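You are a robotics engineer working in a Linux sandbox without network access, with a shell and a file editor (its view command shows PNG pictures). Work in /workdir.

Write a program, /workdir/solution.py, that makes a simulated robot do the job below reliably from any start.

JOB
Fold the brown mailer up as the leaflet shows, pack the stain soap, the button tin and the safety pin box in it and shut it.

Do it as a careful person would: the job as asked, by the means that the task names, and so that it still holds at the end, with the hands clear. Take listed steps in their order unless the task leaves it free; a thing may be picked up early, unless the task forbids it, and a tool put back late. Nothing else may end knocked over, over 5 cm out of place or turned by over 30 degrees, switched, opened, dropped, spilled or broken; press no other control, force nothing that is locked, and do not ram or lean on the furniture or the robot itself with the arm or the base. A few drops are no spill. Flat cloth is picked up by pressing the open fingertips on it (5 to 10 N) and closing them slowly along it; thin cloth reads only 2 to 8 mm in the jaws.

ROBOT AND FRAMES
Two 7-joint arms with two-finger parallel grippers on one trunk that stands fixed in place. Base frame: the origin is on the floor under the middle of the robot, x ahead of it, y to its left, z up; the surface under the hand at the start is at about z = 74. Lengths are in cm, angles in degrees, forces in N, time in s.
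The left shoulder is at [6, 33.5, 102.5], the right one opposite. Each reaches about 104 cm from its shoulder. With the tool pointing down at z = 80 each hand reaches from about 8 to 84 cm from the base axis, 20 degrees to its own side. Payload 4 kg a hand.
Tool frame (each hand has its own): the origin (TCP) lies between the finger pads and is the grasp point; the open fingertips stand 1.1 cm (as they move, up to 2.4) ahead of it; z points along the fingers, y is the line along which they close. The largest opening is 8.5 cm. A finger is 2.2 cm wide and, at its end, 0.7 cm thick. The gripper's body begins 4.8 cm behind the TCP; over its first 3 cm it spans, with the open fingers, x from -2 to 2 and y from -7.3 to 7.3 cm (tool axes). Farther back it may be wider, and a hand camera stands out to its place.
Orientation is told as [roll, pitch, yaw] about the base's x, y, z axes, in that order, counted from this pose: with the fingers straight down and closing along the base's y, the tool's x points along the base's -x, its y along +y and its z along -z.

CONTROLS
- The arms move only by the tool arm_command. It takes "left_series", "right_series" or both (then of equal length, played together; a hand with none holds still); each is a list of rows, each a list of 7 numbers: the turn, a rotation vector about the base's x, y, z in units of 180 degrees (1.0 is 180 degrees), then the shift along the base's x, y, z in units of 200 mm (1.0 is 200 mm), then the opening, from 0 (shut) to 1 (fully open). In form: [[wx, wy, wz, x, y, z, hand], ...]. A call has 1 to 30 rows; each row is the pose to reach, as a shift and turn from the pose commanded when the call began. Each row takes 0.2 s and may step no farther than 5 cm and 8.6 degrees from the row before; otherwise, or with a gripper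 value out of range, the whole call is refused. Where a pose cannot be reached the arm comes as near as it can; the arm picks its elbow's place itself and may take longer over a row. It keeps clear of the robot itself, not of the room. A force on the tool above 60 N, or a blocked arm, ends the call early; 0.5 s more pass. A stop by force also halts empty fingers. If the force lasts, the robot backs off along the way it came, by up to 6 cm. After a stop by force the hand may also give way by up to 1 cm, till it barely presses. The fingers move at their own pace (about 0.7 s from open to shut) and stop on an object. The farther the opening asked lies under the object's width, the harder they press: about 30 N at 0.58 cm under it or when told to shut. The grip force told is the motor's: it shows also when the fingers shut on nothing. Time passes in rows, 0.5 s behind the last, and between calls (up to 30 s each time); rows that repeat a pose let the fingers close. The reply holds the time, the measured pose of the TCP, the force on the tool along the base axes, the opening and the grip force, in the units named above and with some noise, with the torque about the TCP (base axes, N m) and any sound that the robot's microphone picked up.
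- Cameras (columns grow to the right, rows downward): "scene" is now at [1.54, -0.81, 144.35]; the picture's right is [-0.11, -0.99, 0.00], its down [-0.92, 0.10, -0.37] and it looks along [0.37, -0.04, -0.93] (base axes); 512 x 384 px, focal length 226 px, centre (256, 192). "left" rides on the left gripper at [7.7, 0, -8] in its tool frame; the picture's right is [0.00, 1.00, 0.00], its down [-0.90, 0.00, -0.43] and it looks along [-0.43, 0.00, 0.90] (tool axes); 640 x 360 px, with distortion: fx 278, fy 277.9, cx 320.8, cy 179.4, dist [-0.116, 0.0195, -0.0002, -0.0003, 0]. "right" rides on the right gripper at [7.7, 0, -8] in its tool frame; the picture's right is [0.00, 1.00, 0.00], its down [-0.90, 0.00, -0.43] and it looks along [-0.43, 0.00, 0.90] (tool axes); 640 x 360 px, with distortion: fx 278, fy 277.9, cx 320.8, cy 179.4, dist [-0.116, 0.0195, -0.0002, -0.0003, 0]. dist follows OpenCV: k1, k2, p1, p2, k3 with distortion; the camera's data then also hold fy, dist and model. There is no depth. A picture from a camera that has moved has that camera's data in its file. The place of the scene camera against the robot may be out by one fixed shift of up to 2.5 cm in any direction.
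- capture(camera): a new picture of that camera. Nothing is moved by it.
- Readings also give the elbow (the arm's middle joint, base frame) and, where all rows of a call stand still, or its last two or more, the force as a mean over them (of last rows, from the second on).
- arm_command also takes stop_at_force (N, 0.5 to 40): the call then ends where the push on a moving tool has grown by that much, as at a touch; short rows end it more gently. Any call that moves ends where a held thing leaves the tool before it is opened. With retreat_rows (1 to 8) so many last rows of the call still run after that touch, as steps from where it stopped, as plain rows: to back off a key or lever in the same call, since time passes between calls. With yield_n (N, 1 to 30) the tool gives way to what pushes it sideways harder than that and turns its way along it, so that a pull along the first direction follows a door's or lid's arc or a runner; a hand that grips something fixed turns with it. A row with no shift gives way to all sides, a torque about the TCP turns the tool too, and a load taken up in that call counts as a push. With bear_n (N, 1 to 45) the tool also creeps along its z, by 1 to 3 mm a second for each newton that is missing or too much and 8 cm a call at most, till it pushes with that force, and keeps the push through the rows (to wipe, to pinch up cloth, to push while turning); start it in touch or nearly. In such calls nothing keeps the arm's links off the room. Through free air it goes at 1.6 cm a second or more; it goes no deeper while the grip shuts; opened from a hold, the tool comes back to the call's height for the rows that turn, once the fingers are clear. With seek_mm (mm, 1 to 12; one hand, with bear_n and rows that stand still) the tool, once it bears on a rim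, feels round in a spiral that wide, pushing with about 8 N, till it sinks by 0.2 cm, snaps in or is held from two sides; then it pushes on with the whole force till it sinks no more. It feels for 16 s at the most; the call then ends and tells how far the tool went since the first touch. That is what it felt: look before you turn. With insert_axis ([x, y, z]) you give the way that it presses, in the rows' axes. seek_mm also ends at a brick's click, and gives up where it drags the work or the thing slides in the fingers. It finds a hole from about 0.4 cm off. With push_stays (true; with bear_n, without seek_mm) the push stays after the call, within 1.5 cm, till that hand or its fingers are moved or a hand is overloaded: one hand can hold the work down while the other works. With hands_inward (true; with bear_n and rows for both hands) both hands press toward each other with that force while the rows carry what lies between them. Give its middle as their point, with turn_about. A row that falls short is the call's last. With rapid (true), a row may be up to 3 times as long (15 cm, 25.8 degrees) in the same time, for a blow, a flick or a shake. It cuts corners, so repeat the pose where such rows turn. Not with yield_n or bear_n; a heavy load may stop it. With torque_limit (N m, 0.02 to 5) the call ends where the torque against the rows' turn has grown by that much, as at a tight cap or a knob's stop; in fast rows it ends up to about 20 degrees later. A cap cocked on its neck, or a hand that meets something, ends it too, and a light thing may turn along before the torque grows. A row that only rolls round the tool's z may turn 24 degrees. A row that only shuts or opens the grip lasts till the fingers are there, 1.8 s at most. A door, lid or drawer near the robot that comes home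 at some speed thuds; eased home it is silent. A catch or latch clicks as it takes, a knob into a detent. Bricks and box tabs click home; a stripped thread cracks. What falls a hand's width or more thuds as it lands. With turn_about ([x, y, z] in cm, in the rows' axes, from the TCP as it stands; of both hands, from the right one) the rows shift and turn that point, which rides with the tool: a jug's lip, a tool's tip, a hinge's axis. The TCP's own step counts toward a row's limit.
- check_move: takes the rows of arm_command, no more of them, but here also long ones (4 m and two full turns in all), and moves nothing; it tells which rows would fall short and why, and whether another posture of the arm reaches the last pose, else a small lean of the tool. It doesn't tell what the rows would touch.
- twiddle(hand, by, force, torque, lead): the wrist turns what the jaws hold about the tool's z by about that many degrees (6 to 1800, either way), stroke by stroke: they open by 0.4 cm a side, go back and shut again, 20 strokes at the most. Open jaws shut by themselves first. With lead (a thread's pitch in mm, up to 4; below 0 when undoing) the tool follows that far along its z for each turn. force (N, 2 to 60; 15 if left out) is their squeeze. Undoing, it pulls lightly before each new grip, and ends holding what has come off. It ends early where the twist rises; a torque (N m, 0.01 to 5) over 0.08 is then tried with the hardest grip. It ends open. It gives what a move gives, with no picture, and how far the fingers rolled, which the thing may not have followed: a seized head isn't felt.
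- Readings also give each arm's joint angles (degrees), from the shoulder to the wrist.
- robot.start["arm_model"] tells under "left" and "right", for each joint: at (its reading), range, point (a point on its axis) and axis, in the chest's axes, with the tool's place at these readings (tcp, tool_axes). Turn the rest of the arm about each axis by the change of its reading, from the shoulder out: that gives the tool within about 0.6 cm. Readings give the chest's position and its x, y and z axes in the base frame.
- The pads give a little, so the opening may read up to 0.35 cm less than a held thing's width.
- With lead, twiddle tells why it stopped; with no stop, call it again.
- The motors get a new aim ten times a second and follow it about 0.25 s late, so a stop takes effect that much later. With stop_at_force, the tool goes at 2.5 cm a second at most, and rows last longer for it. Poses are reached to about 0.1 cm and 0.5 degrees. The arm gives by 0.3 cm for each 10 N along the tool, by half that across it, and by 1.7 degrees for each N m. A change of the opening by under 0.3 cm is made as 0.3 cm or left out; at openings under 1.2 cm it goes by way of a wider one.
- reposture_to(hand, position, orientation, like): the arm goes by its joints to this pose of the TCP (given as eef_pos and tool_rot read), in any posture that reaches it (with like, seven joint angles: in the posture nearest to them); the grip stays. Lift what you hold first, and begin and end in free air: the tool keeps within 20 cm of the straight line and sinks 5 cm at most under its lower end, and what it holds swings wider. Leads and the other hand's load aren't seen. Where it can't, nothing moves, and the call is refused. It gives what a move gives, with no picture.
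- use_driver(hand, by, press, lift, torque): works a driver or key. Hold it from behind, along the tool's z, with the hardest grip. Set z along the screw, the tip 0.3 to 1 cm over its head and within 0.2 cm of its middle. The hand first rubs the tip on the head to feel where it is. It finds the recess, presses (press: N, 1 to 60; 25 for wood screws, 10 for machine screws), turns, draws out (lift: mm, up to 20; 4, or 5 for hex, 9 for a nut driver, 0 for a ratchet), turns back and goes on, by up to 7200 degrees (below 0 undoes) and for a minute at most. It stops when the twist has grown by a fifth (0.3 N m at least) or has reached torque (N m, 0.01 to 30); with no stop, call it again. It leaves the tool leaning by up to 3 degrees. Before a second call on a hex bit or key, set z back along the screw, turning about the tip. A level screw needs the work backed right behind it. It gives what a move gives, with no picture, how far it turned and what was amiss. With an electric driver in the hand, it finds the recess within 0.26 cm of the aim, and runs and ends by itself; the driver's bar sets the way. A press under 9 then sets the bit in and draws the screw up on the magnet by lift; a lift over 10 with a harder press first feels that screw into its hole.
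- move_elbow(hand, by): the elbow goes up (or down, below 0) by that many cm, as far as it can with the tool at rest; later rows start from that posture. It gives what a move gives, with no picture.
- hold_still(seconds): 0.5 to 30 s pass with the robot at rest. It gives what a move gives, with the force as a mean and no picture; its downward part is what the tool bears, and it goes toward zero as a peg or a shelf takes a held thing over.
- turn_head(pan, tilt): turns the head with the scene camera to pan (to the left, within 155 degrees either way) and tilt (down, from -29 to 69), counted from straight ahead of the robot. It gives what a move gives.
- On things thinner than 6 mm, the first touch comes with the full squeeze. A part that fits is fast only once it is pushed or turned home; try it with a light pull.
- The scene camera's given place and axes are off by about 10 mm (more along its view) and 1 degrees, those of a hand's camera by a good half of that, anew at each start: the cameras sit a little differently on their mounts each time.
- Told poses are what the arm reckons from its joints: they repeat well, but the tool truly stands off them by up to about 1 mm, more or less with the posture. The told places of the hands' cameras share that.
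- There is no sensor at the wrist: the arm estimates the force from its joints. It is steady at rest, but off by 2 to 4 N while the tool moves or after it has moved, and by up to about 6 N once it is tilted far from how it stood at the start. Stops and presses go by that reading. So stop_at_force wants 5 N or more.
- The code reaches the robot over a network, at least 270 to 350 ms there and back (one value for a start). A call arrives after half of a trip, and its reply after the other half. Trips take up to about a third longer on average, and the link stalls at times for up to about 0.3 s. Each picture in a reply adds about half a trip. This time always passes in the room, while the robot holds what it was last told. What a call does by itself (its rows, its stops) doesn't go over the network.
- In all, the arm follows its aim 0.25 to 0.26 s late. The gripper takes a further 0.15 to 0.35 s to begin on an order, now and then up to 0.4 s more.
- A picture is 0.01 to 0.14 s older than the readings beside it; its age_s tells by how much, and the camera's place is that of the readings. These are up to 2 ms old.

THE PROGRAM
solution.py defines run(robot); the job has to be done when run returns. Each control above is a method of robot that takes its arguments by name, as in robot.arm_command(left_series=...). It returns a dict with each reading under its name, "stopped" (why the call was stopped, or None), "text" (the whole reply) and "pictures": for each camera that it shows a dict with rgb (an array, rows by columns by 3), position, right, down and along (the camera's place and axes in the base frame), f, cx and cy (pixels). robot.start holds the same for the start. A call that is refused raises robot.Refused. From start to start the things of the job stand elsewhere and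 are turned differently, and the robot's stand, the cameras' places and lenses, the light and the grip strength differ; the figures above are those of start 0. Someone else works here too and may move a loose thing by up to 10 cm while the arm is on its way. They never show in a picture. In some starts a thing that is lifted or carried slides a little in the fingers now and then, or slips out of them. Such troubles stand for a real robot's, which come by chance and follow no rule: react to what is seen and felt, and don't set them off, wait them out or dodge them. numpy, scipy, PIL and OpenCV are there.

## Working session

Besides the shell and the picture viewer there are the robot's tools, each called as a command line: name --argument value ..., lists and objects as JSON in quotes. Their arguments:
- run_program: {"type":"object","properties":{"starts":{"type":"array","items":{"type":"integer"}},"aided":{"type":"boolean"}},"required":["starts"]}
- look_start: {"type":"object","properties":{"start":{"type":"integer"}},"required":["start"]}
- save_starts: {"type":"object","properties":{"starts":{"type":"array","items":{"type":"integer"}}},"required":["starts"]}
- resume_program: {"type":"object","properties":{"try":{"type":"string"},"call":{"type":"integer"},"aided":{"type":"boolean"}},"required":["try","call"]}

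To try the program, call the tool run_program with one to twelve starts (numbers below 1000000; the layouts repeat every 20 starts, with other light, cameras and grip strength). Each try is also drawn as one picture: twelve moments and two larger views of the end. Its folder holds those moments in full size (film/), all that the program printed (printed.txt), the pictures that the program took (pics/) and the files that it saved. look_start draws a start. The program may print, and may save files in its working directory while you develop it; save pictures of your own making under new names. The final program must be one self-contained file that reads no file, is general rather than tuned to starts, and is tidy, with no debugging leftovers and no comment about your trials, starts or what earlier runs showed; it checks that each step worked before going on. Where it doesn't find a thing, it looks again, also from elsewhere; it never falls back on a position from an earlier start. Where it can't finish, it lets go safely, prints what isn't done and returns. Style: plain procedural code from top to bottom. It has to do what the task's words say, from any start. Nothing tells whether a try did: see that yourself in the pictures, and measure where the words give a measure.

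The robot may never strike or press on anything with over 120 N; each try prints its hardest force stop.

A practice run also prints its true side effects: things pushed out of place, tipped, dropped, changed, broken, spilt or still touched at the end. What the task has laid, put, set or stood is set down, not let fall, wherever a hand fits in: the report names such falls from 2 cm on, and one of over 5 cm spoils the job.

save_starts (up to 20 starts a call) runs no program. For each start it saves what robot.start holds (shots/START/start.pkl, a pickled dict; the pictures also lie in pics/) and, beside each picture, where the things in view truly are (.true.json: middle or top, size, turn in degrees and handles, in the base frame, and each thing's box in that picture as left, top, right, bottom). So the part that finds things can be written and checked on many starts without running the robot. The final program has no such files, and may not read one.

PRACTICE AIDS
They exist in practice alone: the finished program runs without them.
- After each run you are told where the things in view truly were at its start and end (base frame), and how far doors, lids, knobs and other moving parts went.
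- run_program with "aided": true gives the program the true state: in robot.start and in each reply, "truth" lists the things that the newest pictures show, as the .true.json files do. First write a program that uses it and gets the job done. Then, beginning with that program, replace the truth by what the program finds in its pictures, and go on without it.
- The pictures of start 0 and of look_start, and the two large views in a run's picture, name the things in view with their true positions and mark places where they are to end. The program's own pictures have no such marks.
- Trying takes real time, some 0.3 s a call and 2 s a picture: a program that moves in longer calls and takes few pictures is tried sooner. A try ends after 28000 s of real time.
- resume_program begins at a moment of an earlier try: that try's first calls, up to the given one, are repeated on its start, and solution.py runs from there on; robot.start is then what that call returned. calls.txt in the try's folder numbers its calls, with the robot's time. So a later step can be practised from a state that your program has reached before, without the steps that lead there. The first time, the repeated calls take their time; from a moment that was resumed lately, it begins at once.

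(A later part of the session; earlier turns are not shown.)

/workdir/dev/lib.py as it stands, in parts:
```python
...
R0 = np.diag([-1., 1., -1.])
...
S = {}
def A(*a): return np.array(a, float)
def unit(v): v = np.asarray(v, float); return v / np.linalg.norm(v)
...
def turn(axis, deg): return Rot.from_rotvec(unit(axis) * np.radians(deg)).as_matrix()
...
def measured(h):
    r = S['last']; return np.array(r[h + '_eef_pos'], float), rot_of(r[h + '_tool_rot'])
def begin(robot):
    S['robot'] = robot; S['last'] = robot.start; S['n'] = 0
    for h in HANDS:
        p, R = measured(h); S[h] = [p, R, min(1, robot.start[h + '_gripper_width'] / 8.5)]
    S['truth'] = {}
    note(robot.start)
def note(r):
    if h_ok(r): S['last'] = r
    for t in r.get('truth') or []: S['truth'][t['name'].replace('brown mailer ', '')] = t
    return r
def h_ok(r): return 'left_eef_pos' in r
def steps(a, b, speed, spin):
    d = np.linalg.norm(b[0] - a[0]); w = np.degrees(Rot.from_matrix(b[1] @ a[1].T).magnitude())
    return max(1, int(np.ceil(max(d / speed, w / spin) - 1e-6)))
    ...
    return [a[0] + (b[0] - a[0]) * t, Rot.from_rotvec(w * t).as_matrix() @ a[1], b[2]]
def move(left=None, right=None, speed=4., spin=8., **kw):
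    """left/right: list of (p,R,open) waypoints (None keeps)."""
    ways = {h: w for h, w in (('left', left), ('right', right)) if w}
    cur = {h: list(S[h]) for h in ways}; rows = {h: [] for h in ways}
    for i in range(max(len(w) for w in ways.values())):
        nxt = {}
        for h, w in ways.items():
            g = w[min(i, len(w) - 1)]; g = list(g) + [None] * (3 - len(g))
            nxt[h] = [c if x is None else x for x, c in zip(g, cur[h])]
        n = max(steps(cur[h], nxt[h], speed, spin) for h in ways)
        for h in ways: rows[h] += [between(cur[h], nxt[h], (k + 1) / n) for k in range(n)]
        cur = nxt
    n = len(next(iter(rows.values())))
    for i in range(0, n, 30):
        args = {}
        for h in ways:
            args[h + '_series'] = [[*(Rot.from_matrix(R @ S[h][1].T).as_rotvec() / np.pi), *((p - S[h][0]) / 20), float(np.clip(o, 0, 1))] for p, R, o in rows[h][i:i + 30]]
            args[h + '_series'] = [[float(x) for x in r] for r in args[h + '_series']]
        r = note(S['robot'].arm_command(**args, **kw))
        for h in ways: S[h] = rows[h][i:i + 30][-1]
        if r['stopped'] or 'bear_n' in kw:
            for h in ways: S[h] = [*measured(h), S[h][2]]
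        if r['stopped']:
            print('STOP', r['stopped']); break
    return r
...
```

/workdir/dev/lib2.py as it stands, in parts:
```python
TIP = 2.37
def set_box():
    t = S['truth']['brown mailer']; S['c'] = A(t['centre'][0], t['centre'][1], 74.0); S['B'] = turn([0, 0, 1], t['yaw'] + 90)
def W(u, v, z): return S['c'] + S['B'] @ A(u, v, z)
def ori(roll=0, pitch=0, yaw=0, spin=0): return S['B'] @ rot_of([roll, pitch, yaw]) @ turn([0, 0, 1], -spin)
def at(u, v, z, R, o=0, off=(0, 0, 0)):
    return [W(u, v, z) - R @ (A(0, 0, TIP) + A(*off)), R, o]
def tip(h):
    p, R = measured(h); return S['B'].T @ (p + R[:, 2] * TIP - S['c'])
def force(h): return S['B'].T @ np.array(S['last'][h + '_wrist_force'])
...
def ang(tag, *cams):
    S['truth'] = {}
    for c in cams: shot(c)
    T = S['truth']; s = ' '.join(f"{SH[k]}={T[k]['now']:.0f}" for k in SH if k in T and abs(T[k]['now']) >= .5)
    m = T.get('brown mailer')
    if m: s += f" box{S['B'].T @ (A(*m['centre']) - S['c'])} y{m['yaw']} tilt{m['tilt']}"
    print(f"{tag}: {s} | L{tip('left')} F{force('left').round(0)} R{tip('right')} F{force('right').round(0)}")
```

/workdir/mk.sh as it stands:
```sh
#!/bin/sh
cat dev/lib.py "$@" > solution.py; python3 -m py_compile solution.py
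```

View /workdir/v/a.png

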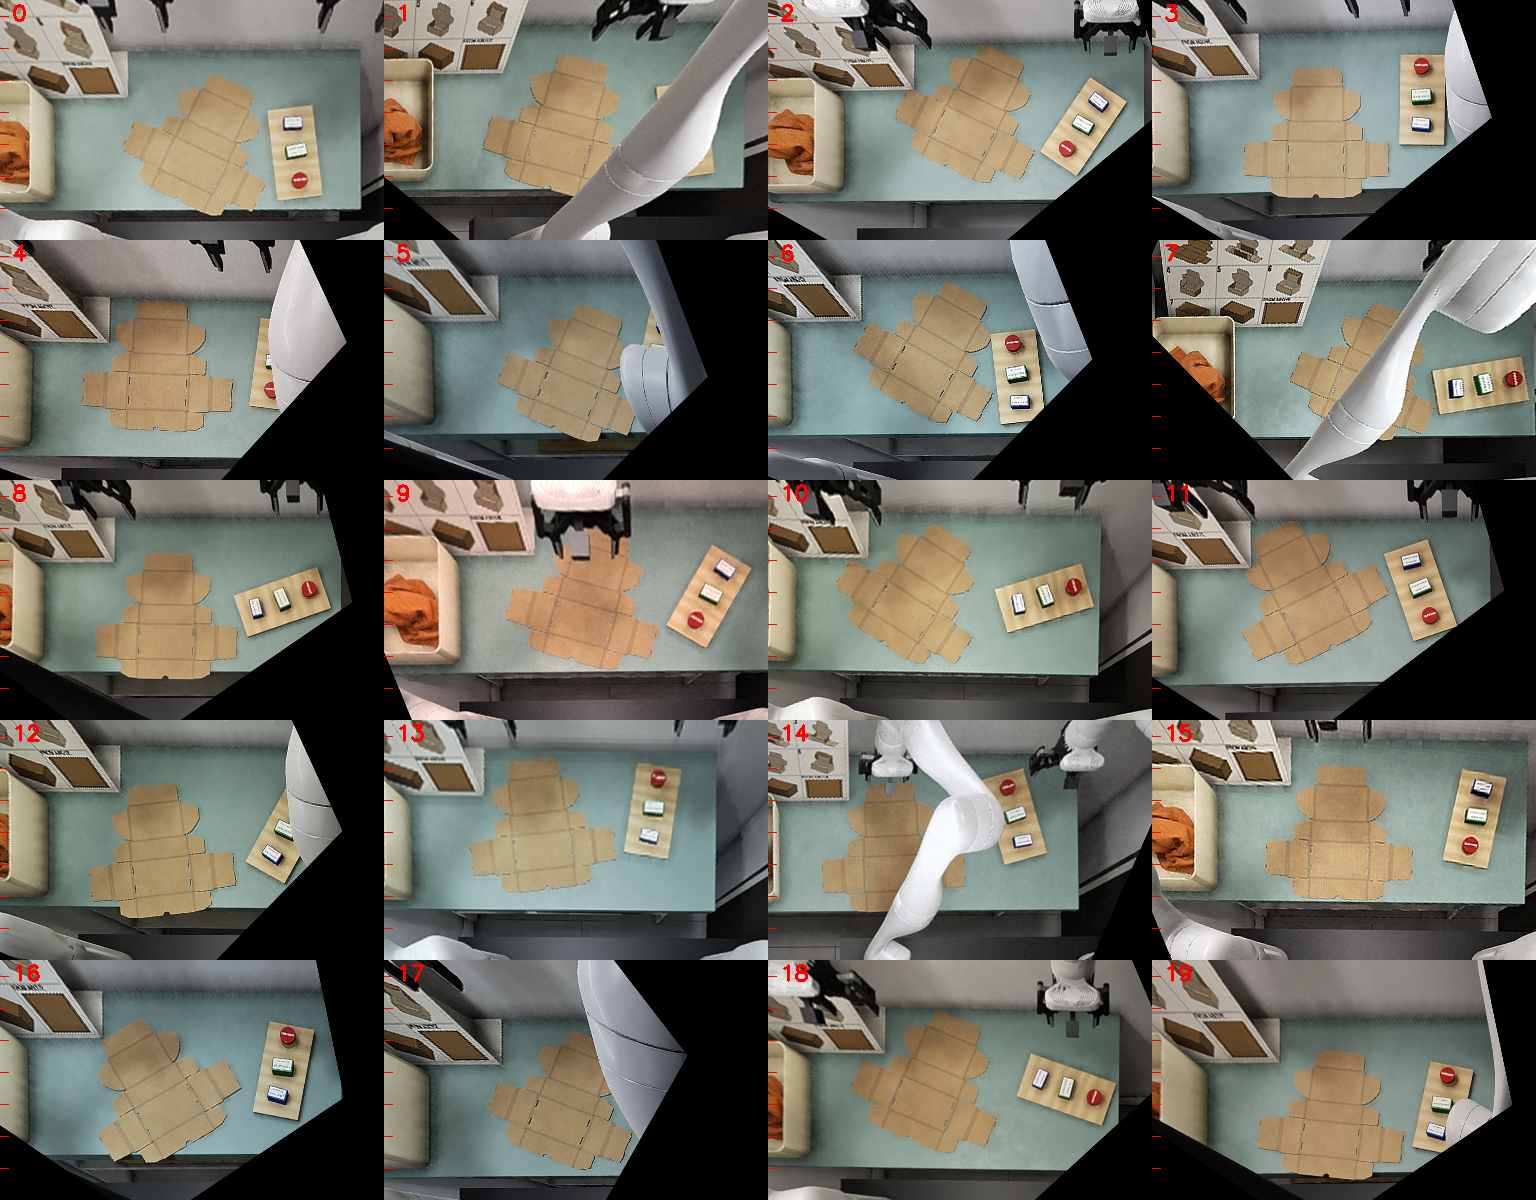

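```bash
cd /workdir
python3 - <<'E'
s=open('dev/lib.py').read()
old=s[s.index("def steps("):s.index("def move(")]
new='''def split(R, h):
    z = -R[:, 2]; ax = np.cross([0, 0, 1], z); n = np.linalg.norm(ax)
    tilt = ax / n * np.arctan2(n, z[2]) if n > 1e-9 else np.zeros(3)
    Y = Rot.from_rotvec(-tilt).as_matrix() @ R @ R0; yaw = np.degrees(np.arctan2(Y[1, 0], Y[0, 0]))
    low = -75 if h == 'left' else -285
    return np.r_[np.degrees(tilt[:2]), (yaw - low) % 360 + low]
def join(q): return Rot.from_rotvec([q[0], q[1], 0], degrees=True).as_matrix() @ turn([0, 0, 1], q[2]) @ R0
def steps(a, b, speed, spin, h):
    d = np.linalg.norm(b[0] - a[0]); q = split(b[1], h) - split(a[1], h); w = np.linalg.norm(q[:2]) + abs(q[2]) if np.linalg.norm(q[:2]) > 5 else np.linalg.norm(q) * 1.02
    return max(1, int(np.ceil(max(d / speed, w / spin) - 1e-6)))
def between(a, b, t, h):
    return [a[0] + (b[0] - a[0]) * t, join(split(a[1], h) * (1 - t) + split(b[1], h) * t), b[2]]
'''
s=s.replace(old,new).replace("speed, spin) for h","speed, spin, h) for h").replace("(k + 1) / n) for","(k + 1) / n, h) for")
s=s.replace("print('STOP', r['stopped']); break","(print('STOP', r['stopped']) if 'as much as was asked' not in r['stopped'] else 0); break")
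s=s.replace("    return r\ndef shot","""    for h in ways:
        e = np.linalg.norm(measured(h)[0] - S[h][0]); w = np.degrees(Rot.from_matrix(measured(h)[1] @ S[h][1].T).magnitude())
        if e > 1.3 or w > 3: print('SHORT', h, round(e, 1), round(w, 1), r[h + '_joint angles'], [l for l in r['text'].split('\\n') if not l.startswith(('left_', 'right_', 'time', 'chest', 'head', 'left j', 'right j'))])
    return r
def shot""")
open('dev/lib.py','w').write(s)
s=open('dev/lib2.py').read()
s=s.replace("def at(u, v, z, R, o=0, off=(0, 0, 0)):\n    return [W(u, v, z) - R @ (A(0, 0, TIP) + A(*off)), R, o]","""def lean(tu=0, tv=0, yaw=0): return S['B'] @ join([-tv, tu, yaw])
def reach(o): return float(np.interp(o, [0, .2, .35, .5, .65, .8, 1], [2.37, 2.36, 2.29, 2.15, 1.95, 1.68, 1.1]))
def at(u, v, z, R, o=0, off=(0, 0, 0)):
    return [W(u, v, z) - R @ (A(0, 0, reach(o)) + A(*off)), R, o]
def sd(a): return np.sin(np.radians(a))
def cd(a): return np.cos(np.radians(a))
def go(h, way, **kw): return move(**{h: way}, **kw)
def hold(h, u, v, R, o, push=.9):
    go(h, [at(u, v, 1.6, R, o)])
    go(h, [at(u, v, -.6, R, o)], speed=.25, stop_at_force=6)
    go(h, [[S[h][0] - A(0, 0, push), R, o]] * 2)
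def rise(h, dz): go(h, [[S[h][0] + A(0, 0, dz), None, None]])
def draw(h, d): go(h, [[S[h][0] - S[h][1][:, 2] * d, None, None]])""")
s=s.replace("p + R[:, 2] * TIP - S['c']","p + R[:, 2] * reach(S[h][2]) - S['c']").replace("R[:, 2] * TIP","R[:, 2] * reach(S[h][2])")
open('dev/lib2.py','w').write(s)
E
cat > dev/st.py <<'E'
def front_wall():
    RL = lean(28, 0, 180); RR = lean(-20, 0, 0)
    move(left=[at(1, 0, 14, RL, .8)], right=[at(-12, -15, 18, RR), at(-18, -2.5, 12, RR), at(-18, -2.5, 1, RR)])
    hold('left', 1, 0, RL, .8, .4)
    go('left', [[S['left'][0] - S['B'] @ A(2.5, 0, 0), None, None], [S['left'][0] - S['B'] @ A(2.5, 0, .5), None, None]], speed=.5); ang('hold', 'right')
    set_box()
    def path(t):
        r, d = (6.25, 1.5) if t < 70 else (4.8, 0)
        return at(-5.65 - r * cd(t) - .15 * sd(t), -2.5, .15 + r * sd(t) - .15 * cd(t), RR, 0, (-1.05, 0, -d))
    go('right', [at(-15, -2.5, -1.5, RR)] + [path(t) for t in range(-5, 146, 5)] + [path(145)])
    go('right', [path(t) for t in range(140, 59, -10)] + [at(-11, -2.5, 10, RR)]); ang('front', 'right')
    move(left=[at(3, 3, 14, RL, .8), at(12, 8, 20, lean(0, 0, 180), 0)], right=[at(-8, -15, 16, lean(0, -20, -60), .6)])
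def chain(lengths, angles, side=0):
    p = A(0, .15); t = 0
    for l, a in zip(lengths, angles): t += a; p = p + l * A(cd(t), sd(t))
    return p + side * A(sd(t), -cd(t))
E
cat > dev/e5.py <<'E'
def run(robot):
    begin(robot); set_box()
    front_wall()
    RR = lean(0, -30, -90); RL = lean(0, 0, 0)
    move(left=[at(25, 0, 15, RL), at(30.6, 0, 8, RL), at(30.6, 0, 1, RL)], right=[at(.5, -1, 12, RR, .6)])
    hold('right', .5, -1, RR, .6); ang('hold', 'left')
    go('left', [at(30.6, 0, .02, RL)] * 2); go('left', [at(28.5, 0, .02, RL)], speed=.15, stop_at_force=5); ang('touch')
    e = tip('left')[0]
    def path(s):
        p = chain([6.3, 10.95, 5.65], A(1, 1.2, .5) * s, .15); k = p - A(0, .15); p = p - unit(k) * .25
        return at(e - 22.9 + p[0], 0, p[1] + .02, RL)
    for s0 in range(0, 20, 4):
        go('left', [path(s) for s in np.arange(s0, s0 + 4.1, .5)]); ang(f's{s0+4}', 'right')
    go('left', [[S['left'][0] + S['B'] @ A(7, 0, 0), None, None]]); ang('released', 'right', 'left')
E
./mk.sh dev/lib2.py dev/st.py dev/e5.py
python3 -c "
import pickle,numpy as np
p=pickle.load(open('shots/0/start.pkl','rb'))['pictures']['scene']
for u,v in [(260,232),(100,245),(400,215),(93,345),(430,310)]:
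    d=p['along']+p['right']*(u-256)/p['f']+p['down']*(v-192)/p['f']; print(p['position']+d*(87-p['position'][2])/d[2])
print(pickle.load(open('shots/6/start.pkl','rb'))['text'])
"
```

```text
[13.42127982 -3.1795815  87.        ]
[14.66224617 36.96429938 87.        ]
[ 13.75716433 -40.28589511  87.        ]
[-6.8282522  35.40988747 87.        ]
[ -8.51404543 -39.26932848  87.        ]
time_s: 0.0
left_eef_pos: [48.65, 39.51, 107.42]
left_tool_rot: [0.0, 0.0, -0.1]
left_wrist_force: [0.0, 0.0, 0.0]
left_moment: [0.0, 0.0, 0.0]
left_gripper_width: 8.51
left_gripper_force: 0.0
left_joint angles: [32.8, 24.0, 63.7, 83.0, -21.4, 86.2, -149.6]
left_elbow: [21.29, 24.17, 140.69]
right_eef_pos: [45.52, -6.74, 104.34]
right_tool_rot: [0.2, 0.0, -0.1]
right_wrist_force: [0.0, 0.0, 0.0]
right_moment: [0.0, 0.0, 0.0]
right_gripper_width: 8.51
right_gripper_force: 0.2
right_joint angles: [31.6, 23.2, -2.8, 77.6, 1.0, 79.1, 145.6]
right_elbow: [20.39, -24.8, 141.19]
chest position: [0.01, -0.01, 102.48]
chest axes: [[1.0, 0.0, 0.0], [0.0, 1.0, 0.0], [0.0, 0.0, 1.0]]
```

run_program --starts '[15]' --aided true

```text
start 15: the program ran to its end; ended at 65 s after 33 calls; force stops 0; side effects: kit box is still touched; picture: runs/011_start15/film.png
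truly, at the start (base frame, cm): brown mailer middle [37.6, 12.8, 74.1], turned -92.0 degrees; stain soap middle [50.4, -28.5, 75.7], turned -97.0 degrees; brown mailer inside top [38.0, 12.8, 74.3], turned -92.0 degrees; button tin middle [41.5, -26.8, 75.7], turned -101.0 degrees; safety pin box middle [58.7, -30.2, 75.7], turned -106.0 degrees; brown mailer back wall middle [46.4, 12.6, 74.1], turned to -0.0 degrees (shut 90.0, open 0.0); brown mailer right back ear middle [46.0, 1.1, 74.1], turned to 0.0 degrees (shut 90.0, open 0.0); brown mailer right outer wall middle [37.3, 0.3, 74.1], turned to -0.0 degrees (shut 90.0, open 0.0); brown mailer lid middle [55.1, 12.4, 74.1], turned to -0.0 degrees (shut 90.0, open 0.0); brown mailer right lid wing middle [54.8, 1.8, 74.1], turned to 0.0 degrees (shut 90.0, open 0.0); goods board middle [50.4, -28.5, 74.4], turned -101.0 degrees; brown mailer right wall top middle [37.2, -3.2, 74.1], turned to 0.0 degrees (shut 90.0, open 0.0); brown mailer right inner wall middle [37.1, -6.6, 74.1], turned to 0.0 degrees (shut 90.0, open 0.0); brown mailer left back ear middle [46.6, 24.1, 74.1], turned to 0.0 degrees (shut 90.0, open 0.0); brown mailer front wall middle [28.8, 13.1, 74.1], turned to 0.0 degrees (shut 90.0, open 0.0); brown mailer right front ear middle [28.6, 1.6, 74.1], turned to -0.0 degrees (shut 90.0, open 0.0)
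truly, at the end (base frame, cm): brown mailer middle [35.7, 12.9, 74.1], turned -91.0 degrees; stain soap middle [50.4, -28.5, 75.7], turned -97.0 degrees; brown mailer inside top [36.1, 12.9, 74.3], turned -91.0 degrees; button tin middle [41.5, -26.8, 75.7], turned -101.0 degrees; safety pin box middle [58.7, -30.2, 75.7], turned -106.0 degrees; brown mailer front wall middle [29.2, 13.0, 77.2], turned to 74.1 degrees (shut 90.0, open 0.0); brown mailer back wall middle [44.5, 12.7, 74.1], turned to -0.0 degrees (shut 90.0, open 0.0); brown mailer right outer wall middle [35.4, 0.4, 74.1], turned to 0.0 degrees (shut 90.0, open 0.0); brown mailer right front ear middle [28.9, 1.5, 77.0], turned to -0.8 degrees (shut 90.0, open 0.0); brown mailer right wall top middle [35.3, -3.1, 74.2], turned to 0.0 degrees (shut 90.0, open 0.0); brown mailer left outer wall middle [35.9, 25.4, 74.2], turned to 0.0 degrees (shut 90.0, open 0.0); brown mailer left front ear middle [29.4, 24.5, 77.0], turned to -0.8 degrees (shut 90.0, open 0.0); brown mailer left back ear middle [44.6, 24.2, 74.2], turned to 0.0 degrees (shut 90.0, open 0.0); brown mailer lid middle [53.1, 12.5, 74.2], turned to 0.4 degrees (shut 90.0, open 0.0); brown mailer tuck flap middle [61.4, 12.4, 74.3], turned to -0.0 degrees (shut 90.0, open 0.0); brown mailer right inner wall middle [35.3, -6.5, 74.2], turned to -0.0 degrees (shut 90.0, open 0.0)
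truly, parts that move: brown mailer back wall turns from 90 (shut) to 0 (open) degrees: -0 at the start, -0 to -0 on the way, -0 at the end; brown mailer right back ear turns from 90 (shut) to 0 (open) degrees: 0 at the start, 0 to 0 on the way, 0 at the end; brown mailer right outer wall turns from 90 (shut) to 0 (open) degrees: -0 at the start, -0 to -0 on the way, 0 at the end; brown mailer lid turns from 90 (shut) to 0 (open) degrees: -0 at the start, -0 to 0.5 on the way, 0.4 at the end; brown mailer right lid wing turns from 90 (shut) to 0 (open) degrees: 0 at the start, 0 to 0 on the way, 0 at the end; brown mailer right wall top turns from 90 (shut) to 0 (open) degrees: 0 at the start, 0 to 0 on the way, 0 at the end; brown mailer right inner wall turns from 90 (shut) to 0 (open) degrees: 0 at the start, 0 to 0 on the way, -0 at the end; brown mailer left back ear turns from 90 (shut) to 0 (open) degrees: 0 at the start, 0 to 0 on the way, 0 at the end
hold:  box[-1.6  -0.06  0.1 ] y-91.0 tilt0 | L[-1.04 -0.    0.64] F[ 4.  1. 19.] R[-17.99  -2.49   1.03] F[1. 1. 0.]
front: F=74 Lfe=-1 Rfe=-1 box[0.  0.  0.1] y-91.0 tilt0 | L[0.56 0.03 0.64] F[ 4.  1. 19.] R[-11.02  -2.48   9.98] F[ 2. -2. -1.]
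STOP stopped in row 3 (left hand): the held thing left the tool; the commanded pose is now the measured one
hold: F=74 Lfe=-1 Rfe=-1 box[-0.1  0.1  0.1] y-91.0 tilt0 | L[30.58 -0.03  1.03] F[ 0. -1.  2.] R[ 0.49 -0.95  0.83] F[ 2. -5. 17.]
touch:  | L[29.66 -0.02  0.15] F[ 2. -1.  0.] R[ 0.5  -0.98  0.88] F[ 3. -1.  1.]
s4: F=74 LID=0 Lfe=-1 Rfe=-1 box[-0.3   0.09  0.1 ] y-91.0 tilt0 | L[29.18  0.03  3.08] F[ 1.  0. -0.] R[ 0.47 -0.95  0.88] F[3. 1. 0.]
s8: F=74 Lfe=-1 Rfe=-1 box[-0.3   0.09  0.1 ] y-91.0 tilt0 | L[28.48 -0.05  6.1 ] F[ 1. -1. -0.] R[ 0.47 -0.95  0.88] F[2. 1. 1.]
s12: F=74 Lfe=-1 Rfe=-1 box[-0.3   0.09  0.1 ] y-91.0 tilt0 | L[27.43  0.02  9.09] F[ 1. -1.  0.] R[ 0.48 -0.95  0.88] F[2. 1. 1.]
s16: F=74 Lfe=-1 Rfe=-1 box[-0.3   0.09  0.1 ] y-91.0 tilt0 | L[25.79  0.03 11.77] F[ 1. -1.  0.] R[ 0.48 -0.95  0.88] F[2. 1. 1.]
s20: F=74 Lfe=-1 Rfe=-1 box[-0.3   0.09  0.1 ] y-91.0 tilt0 | L[23.82 -0.   14.13] F[ 2. -1.  0.] R[ 0.48 -0.95  0.88] F[3. 1. 1.]
released: F=74 Lfe=-1 Rfe=-1 box[-0.3   0.09  0.1 ] y-91.0 tilt0 | L[30.76 -0.07 14.11] F[0. 1. 1.] R[ 0.48 -0.96  0.88] F[2. 1. 1.]
```

```bash
cd /workdir
python3 - <<'E'
s=open('dev/lib.py').read()
old=s[s.index("    n = len(next(iter(rows.values())))"):s.index("    for h in ways:\n        e = np")]
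new='''    n = len(next(iter(rows.values()))); i = 0
    while i < n:
        args = {}
        for h in ways:
            args[h + '_series'] = [[float(x) for x in (*(Rot.from_matrix(R @ S[h][1].T).as_rotvec() / np.pi), *((p - S[h][0]) / 20), np.clip(o, 0, 1))] for p, R, o in rows[h][i:i + 30]]
        r = note(S['robot'].arm_command(**args, **kw))
        for h in ways: S[h] = rows[h][i:i + 30][-1]
        if r['stopped'] or 'bear_n' in kw:
            for h in ways: S[h] = [*measured(h), S[h][2]]
        if r['stopped'] and 'left the tool' in r['stopped'] and not S.get('carry'):
            k = i + int(r['stopped'].split('row ')[1].split()[0]) - 1
            return move(**{h: rows[h][k:] for h in ways}, speed=4.9, spin=8.5, **kw)
        if r['stopped']:
            (print('STOP', r['stopped']) if 'as much as was asked' not in r['stopped'] else 0); break
        i += 30
'''
s=s.replace(old,new)
open('dev/lib.py','w').write(s)
s=open('dev/e5.py').read()
s=s.replace("go('left', [at(30.6, 0, .02, RL)] * 2); go('left', [at(28.5, 0, .02, RL)], speed=.15, stop_at_force=5); ang('touch')\n    e = tip('left')[0]","go('left', [at(30.6, 0, 0, RL)] * 2+[at(29.2, 0, 0, RL)]*3, speed=.3); ang('touch')\n    e = 29.45")
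open('dev/e5.py','w').write(s)
E
./mk.sh dev/lib2.py dev/st.py dev/e5.py
```

```text
(no output)
```

run_program --starts '[15]' --aided true

```text
start 15: the program ran to its end; ended at 68 s after 32 calls; force stops 0; side effects: kit box is still touched; picture: runs/012_start15/film.png
truly, at the start (base frame, cm): brown mailer middle [37.6, 12.8, 74.1], turned -92.0 degrees; stain soap middle [50.4, -28.5, 75.7], turned -97.0 degrees; brown mailer inside top [38.0, 12.8, 74.3], turned -92.0 degrees; button tin middle [41.5, -26.8, 75.7], turned -101.0 degrees; safety pin box middle [58.7, -30.2, 75.7], turned -106.0 degrees; brown mailer back wall middle [46.4, 12.6, 74.1], turned to -0.0 degrees (shut 90.0, open 0.0); brown mailer right back ear middle [46.0, 1.1, 74.1], turned to 0.0 degrees (shut 90.0, open 0.0); brown mailer right outer wall middle [37.3, 0.3, 74.1], turned to -0.0 degrees (shut 90.0, open 0.0); brown mailer lid middle [55.1, 12.4, 74.1], turned to -0.0 degrees (shut 90.0, open 0.0); brown mailer right lid wing middle [54.8, 1.8, 74.1], turned to 0.0 degrees (shut 90.0, open 0.0); goods board middle [50.4, -28.5, 74.4], turned -101.0 degrees; brown mailer right wall top middle [37.2, -3.2, 74.1], turned to 0.0 degrees (shut 90.0, open 0.0); brown mailer right inner wall middle [37.1, -6.6, 74.1], turned to 0.0 degrees (shut 90.0, open 0.0); brown mailer left back ear middle [46.6, 24.1, 74.1], turned to 0.0 degrees (shut 90.0, open 0.0); brown mailer front wall middle [28.8, 13.1, 74.1], turned to 0.0 degrees (shut 90.0, open 0.0); brown mailer right front ear middle [28.6, 1.6, 74.1], turned to -0.0 degrees (shut 90.0, open 0.0)
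truly, at the end (base frame, cm): brown mailer middle [35.9, 13.0, 74.1], turned -92.0 degrees; stain soap middle [50.4, -28.5, 75.7], turned -97.0 degrees; brown mailer inside top [36.3, 13.0, 74.3], turned -92.0 degrees; button tin middle [41.5, -26.8, 75.7], turned -101.0 degrees; safety pin box middle [58.7, -30.2, 75.7], turned -106.0 degrees; brown mailer front wall middle [29.4, 13.2, 77.2], turned to 74.1 degrees (shut 90.0, open 0.0); brown mailer back wall middle [44.7, 12.8, 74.2], turned to 0.8 degrees (shut 90.0, open 0.0); brown mailer right outer wall middle [35.6, 0.5, 74.2], turned to 0.0 degrees (shut 90.0, open 0.0); brown mailer right front ear middle [29.1, 1.7, 77.0], turned to -0.9 degrees (shut 90.0, open 0.0); brown mailer right back ear middle [44.2, 1.3, 74.2], turned to 0.0 degrees (shut 90.0, open 0.0); brown mailer right wall top middle [35.5, -3.0, 74.2], turned to -0.0 degrees (shut 90.0, open 0.0); brown mailer left outer wall middle [36.2, 25.5, 74.2], turned to 0.0 degrees (shut 90.0, open 0.0); brown mailer left front ear middle [29.7, 24.7, 77.0], turned to -0.9 degrees (shut 90.0, open 0.0); brown mailer left back ear middle [44.8, 24.3, 74.2], turned to 0.0 degrees (shut 90.0, open 0.0); brown mailer lid middle [53.3, 12.5, 74.2], turned to -1.3 degrees (shut 90.0, open 0.0); brown mailer tuck flap middle [61.6, 12.3, 74.2], turned to 0.9 degrees (shut 90.0, open 0.0)
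truly, parts that move: brown mailer back wall turns from 90 (shut) to 0 (open) degrees: -0 at the start, -0 to 8 on the way, 0.8 at the end; brown mailer right back ear turns from 90 (shut) to 0 (open) degrees: 0 at the start, 0 to 0 on the way, 0 at the end; brown mailer right outer wall turns from 90 (shut) to 0 (open) degrees: -0 at the start, -0 to -0 on the way, 0 at the end; brown mailer lid turns from 90 (shut) to 0 (open) degrees: -0 at the start, -1.3 to 10 on the way, -1.3 at the end; brown mailer right lid wing turns from 90 (shut) to 0 (open) degrees: 0 at the start, 0 to 0 on the way, 0 at the end; brown mailer right wall top turns from 90 (shut) to 0 (open) degrees: 0 at the start, 0 to 0 on the way, -0 at the end; brown mailer right inner wall turns from 90 (shut) to 0 (open) degrees: 0 at the start, 0 to 0 on the way, -0 at the end; brown mailer left back ear turns from 90 (shut) to 0 (open) degrees: 0 at the start, 0 to 0 on the way, 0 at the end
hold:  box[-1.6   0.04  0.1 ] y-92.0 tilt0 | L[-1.02  0.01  0.64] F[ 5.  2. 21.] R[-17.99  -2.49   1.03] F[1. 1. 0.]
front: F=74 Lfe=-1 Rfe=-1 box[0.  0.  0.1] y-92.0 tilt0 | L[ 0.57 -0.04  0.64] F[ 4.  1. 21.] R[-11.02  -2.49  10.01] F[ 2. -2. -2.]
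hold: F=74 Lfe=-1 Rfe=-1 box[0.  0.  0.1] y-92.0 tilt0 | L[30.53  0.01  1.02] F[ 1. -1.  2.] R[ 0.56 -1.    0.8 ] F[-0. -6. 17.]
touch:  | L[29.61  0.08  0.2 ] F[ 9. -2.  0.] R[ 0.54 -0.95  0.8 ] F[ 0. -6. 16.]
s4: F=74 B=4 LID=5 T=1 Lfe=-1 Rfe=-1 box[-0.1  0.1  0.1] y-91.0 tilt0 | L[29.34  0.12  3.31] F[ 7. -1. -0.] R[ 0.54 -0.94  0.81] F[ 0. -6. 16.]
s8: F=74 B=8 LID=10 T=4 Lfe=-1 Rfe=-1 box[-0.1  0.1  0.1] y-91.0 tilt0 | L[28.61  0.11  6.43] F[ 7. -0. -1.] R[ 0.54 -0.94  0.81] F[ 0. -6. 16.]
s12: F=74 B=1 LID=-1 T=1 Lfe=-1 Rfe=-1 box[-0.1  0.1  0.1] y-91.0 tilt0 | L[27.07 -0.01  9.09] F[-0. -2.  1.] R[ 0.53 -0.93  0.81] F[ 0. -5. 16.]
s16: F=74 B=1 LID=-1 T=1 Lfe=-1 Rfe=-1 box[-0.1  0.1  0.1] y-91.0 tilt0 | L[25.52  0.04 11.8 ] F[1. 1. 2.] R[ 0.53 -0.92  0.81] F[ 0. -5. 16.]
s20: F=74 B=1 LID=-1 T=1 Lfe=-1 Rfe=-1 box[-0.1  0.1  0.1] y-91.0 tilt0 | L[23.55  0.05 14.22] F[ 0. -2. -1.] R[ 0.54 -0.92  0.81] F[ 0. -5. 16.]
released: F=74 B=1 LID=-1 T=1 Lfe=-1 Rfe=-1 box[-0.1  0.1  0.1] y-91.0 tilt0 | L[30.52  0.06 14.21] F[-0. -0.  2.] R[ 0.53 -0.91  0.81] F[-0. -5. 16.]
```

```bash
cd /workdir; cat > dev/e6.py <<'E'
def run(robot):
    begin(robot); set_box()
    RR = lean(0, -30, -90); RL = lean(0, 0, 0)
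    move(left=[at(20, 0, 12, RL)], right=[at(0, -1, 12, RR, .6)])
    go('right',[at(0,-1,2,RR,.6),at(0,-1,-.6,RR,.6)],speed=.5)
    go('left',[at(18,0,1,RL),at(18,0,-.2,RL)],speed=.5); ang('press')
    for v in (-2,2,-2):
        go('left',[at(18,v,-.2,RL)],speed=.3); ang('slide')
    for u in (16,20,16):
        go('left',[at(u,-2,-.2,RL)],speed=.3); ang('slide')
    rise('left',5); draw('right',5); ang('now','left'); set_box()
    RL=lean(0,0,0)
    move(left=[at(30.6,0,6,RL),at(30.6,0,1,RL)],right=[at(6.5,-1,6,RR,.6),at(6.5,-1,2,RR,.6)]); go('right',[at(6.5,-1,-.3,RR,.6)],speed=.5)
    for top in (14,20,28):
        go('left', [at(30.6, 0, 1, RL),at(30.6, 0, -.1, RL)]+[at(29.3, 0, -.15, RL)]*3, speed=.4); ang('touch')
        def path(s):
            p = chain([10.95, 5.65], A(1, .3) * s, .15); k = p - A(0, .15); p = p - unit(k) * .35
            return at(11.95+1.05 + p[0], 0, p[1] - .15, RL)
        go('left', [path(s) for s in np.arange(1, top+.1, 1.5)]); ang(f's{top}', 'right')
        go('left', [path(s) for s in np.arange(top,5,-3)]+[at(31,0,1.5,RL)]); ang('released', 'right')
E
./mk.sh dev/lib2.py dev/st.py dev/e6.py
```

```text
(no output)
```

run_program --starts '[15]' --aided true

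```text
start 15: the program ran to its end; ended at 73 s after 30 calls; force stops 0; side effects: kit box is still touched; kit box back is still touched; picture: runs/013_start15/film.png
truly, at the start (base frame, cm): brown mailer middle [37.6, 12.8, 74.1], turned -92.0 degrees; stain soap middle [50.4, -28.5, 75.7], turned -97.0 degrees; brown mailer inside top [38.0, 12.8, 74.3], turned -92.0 degrees; button tin middle [41.5, -26.8, 75.7], turned -101.0 degrees; safety pin box middle [58.7, -30.2, 75.7], turned -106.0 degrees; brown mailer back wall middle [46.4, 12.6, 74.1], turned to -0.0 degrees (shut 90.0, open 0.0); brown mailer right back ear middle [46.0, 1.1, 74.1], turned to 0.0 degrees (shut 90.0, open 0.0); brown mailer right outer wall middle [37.3, 0.3, 74.1], turned to -0.0 degrees (shut 90.0, open 0.0); brown mailer lid middle [55.1, 12.4, 74.1], turned to -0.0 degrees (shut 90.0, open 0.0); brown mailer right lid wing middle [54.8, 1.8, 74.1], turned to 0.0 degrees (shut 90.0, open 0.0); goods board middle [50.4, -28.5, 74.4], turned -101.0 degrees; brown mailer right wall top middle [37.2, -3.2, 74.1], turned to 0.0 degrees (shut 90.0, open 0.0); brown mailer right inner wall middle [37.1, -6.6, 74.1], turned to 0.0 degrees (shut 90.0, open 0.0); brown mailer left back ear middle [46.6, 24.1, 74.1], turned to 0.0 degrees (shut 90.0, open 0.0); brown mailer front wall middle [28.8, 13.1, 74.1], turned to 0.0 degrees (shut 90.0, open 0.0); brown mailer right front ear middle [28.6, 1.6, 74.1], turned to -0.0 degrees (shut 90.0, open 0.0)
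truly, at the end (base frame, cm): brown mailer middle [37.5, 12.8, 74.1], turned -91.0 degrees; stain soap middle [50.4, -28.5, 75.7], turned -97.0 degrees; brown mailer inside top [37.9, 12.8, 74.3], turned -91.0 degrees; button tin middle [41.5, -26.8, 75.7], turned -101.0 degrees; safety pin box middle [58.7, -30.2, 75.7], turned -106.0 degrees; brown mailer back wall middle [46.3, 12.6, 74.1], turned to -0.0 degrees (shut 90.0, open 0.0); brown mailer tuck flap middle [63.0, 12.2, 76.7], turned to 1.0 degrees (shut 90.0, open 0.0); brown mailer right back ear middle [46.0, 1.1, 74.2], turned to 0.0 degrees (shut 90.0, open 0.0); brown mailer lid middle [54.9, 12.4, 75.1], turned to 10.5 degrees (shut 90.0, open 0.0); brown mailer right outer wall middle [37.3, 0.3, 74.2], turned to 0.1 degrees (shut 90.0, open 0.0); brown mailer right lid wing middle [54.7, 1.9, 75.2], turned to 0.0 degrees (shut 90.0, open 0.0); brown mailer left back ear middle [46.4, 24.1, 74.2], turned to 0.1 degrees (shut 90.0, open 0.0); brown mailer right wall top middle [37.2, -3.2, 74.2], turned to -0.0 degrees (shut 90.0, open 0.0); brown mailer front wall middle [28.8, 12.9, 74.2], turned to 0.1 degrees (shut 90.0, open 0.0); brown mailer left outer wall middle [37.8, 25.3, 74.2], turned to 0.0 degrees (shut 90.0, open 0.0); brown mailer left lid wing middle [55.1, 22.9, 75.2], turned to 0.1 degrees (shut 90.0, open 0.0)
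truly, parts that move: brown mailer back wall turns from 90 (shut) to 0 (open) degrees: -0 at the start, -0 to 0.4 on the way, -0 at the end; brown mailer right back ear turns from 90 (shut) to 0 (open) degrees: 0 at the start, 0 to 0 on the way, 0 at the end; brown mailer right outer wall turns from 90 (shut) to 0 (open) degrees: -0 at the start, -0 to 0.1 on the way, 0.1 at the end; brown mailer lid turns from 90 (shut) to 0 (open) degrees: -0 at the start, -0 to 31.2 on the way, 10.5 at the end; brown mailer right lid wing turns from 90 (shut) to 0 (open) degrees: 0 at the start, 0 to 0 on the way, 0 at the end; brown mailer right wall top turns from 90 (shut) to 0 (open) degrees: 0 at the start, 0 to 0 on the way, -0 at the end; brown mailer right inner wall turns from 90 (shut) to 0 (open) degrees: 0 at the start, 0 to 0 on the way, -0 at the end; brown mailer left back ear turns from 90 (shut) to 0 (open) degrees: 0 at the start, 0 to 0.1 on the way, 0.1 at the end
SHORT right 1.4 0.3 [21.5, 50.3, -30.8, 111.1, 15.0, 2.5, 35.2] []
press:  | L[17.97  0.02  0.28] F[-1.  1. 11.] R[ 0.11 -0.95  0.78] F[ 0. -8. 25.]
slide:  | L[18.18 -1.64  0.32] F[0. 6. 9.] R[ 0.11 -0.94  0.78] F[ 0. -8. 24.]
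slide:  | L[18.07  1.6   0.33] F[ 0. -7.  8.] R[ 0.11 -0.93  0.78] F[ 1. -8. 24.]
slide:  | L[18.19 -1.62  0.31] F[1. 5. 9.] R[ 0.11 -0.93  0.78] F[ 0. -8. 24.]
slide:  | L[16.33 -2.01  0.32] F[5. 0. 7.] R[ 0.11 -0.92  0.78] F[ 0. -8. 24.]
slide:  | L[19.83 -2.11  0.31] F[-6.  1.  9.] R[ 0.11 -0.91  0.79] F[ 0. -8. 24.]
slide:  | L[16.34 -1.97  0.29] F[ 5. -1.  6.] R[ 0.11 -0.91  0.78] F[ 1. -7. 24.]
now:  box[ 0.  -0.1  0.2] y-92.0 tilt0 | L[15.97 -1.96  4.78] F[ 1. -1.  0.] R[ 0.   -3.46  3.74] F[ 2.  1. -2.]
touch:  | L[29.75  0.07  0.03] F[10. -3.  3.] R[ 6.59 -1.    0.81] F[-1. -6. 18.]
s14: LID=12 T=5 box[0.  0.  0.1] y-91.0 tilt0 | L[29.17  0.16  4.03] F[ 9. -1.  0.] R[ 6.58 -0.92  0.8 ] F[-0. -5. 18.]
released: T=1 box[0.  0.  0.1] y-91.0 tilt0 | L[30.85  0.06  1.51] F[ 1. -1.  1.] R[ 6.57 -0.92  0.8 ] F[-0. -5. 18.]
touch:  | L[29.67  0.06  0.04] F[10. -3.  1.] R[ 6.58 -0.91  0.8 ] F[-0. -5. 18.]
s20: LID=19 T=7 box[-0.1 -0.   0.1] y-91.0 tilt0 | L[28.57  0.14  5.89] F[ 8. -2.  1.] R[ 6.56 -0.88  0.8 ] F[-1. -5. 18.]
released: LID=5 T=1 box[-0.1 -0.   0.1] y-91.0 tilt0 | L[30.85  0.07  1.49] F[-0.  1.  1.] R[ 6.55 -0.87  0.8 ] F[-0. -5. 18.]
touch:  | L[29.57  0.09  0.04] F[ 8. -2.  2.] R[ 6.55 -0.87  0.8 ] F[-0. -5. 18.]
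s28: LID=31 T=5 box[-0.1  0.1  0.1] y-91.0 tilt0 | L[26.98  0.07  8.22] F[ 3. -2. -1.] R[ 6.53 -0.85  0.81] F[-0. -4. 18.]
released: LID=10 T=1 box[-0.1  0.1  0.1] y-91.0 tilt0 | L[30.89  0.09  1.42] F[-0. -1.  2.] R[ 6.54 -0.85  0.8 ] F[-0. -5. 18.]
```

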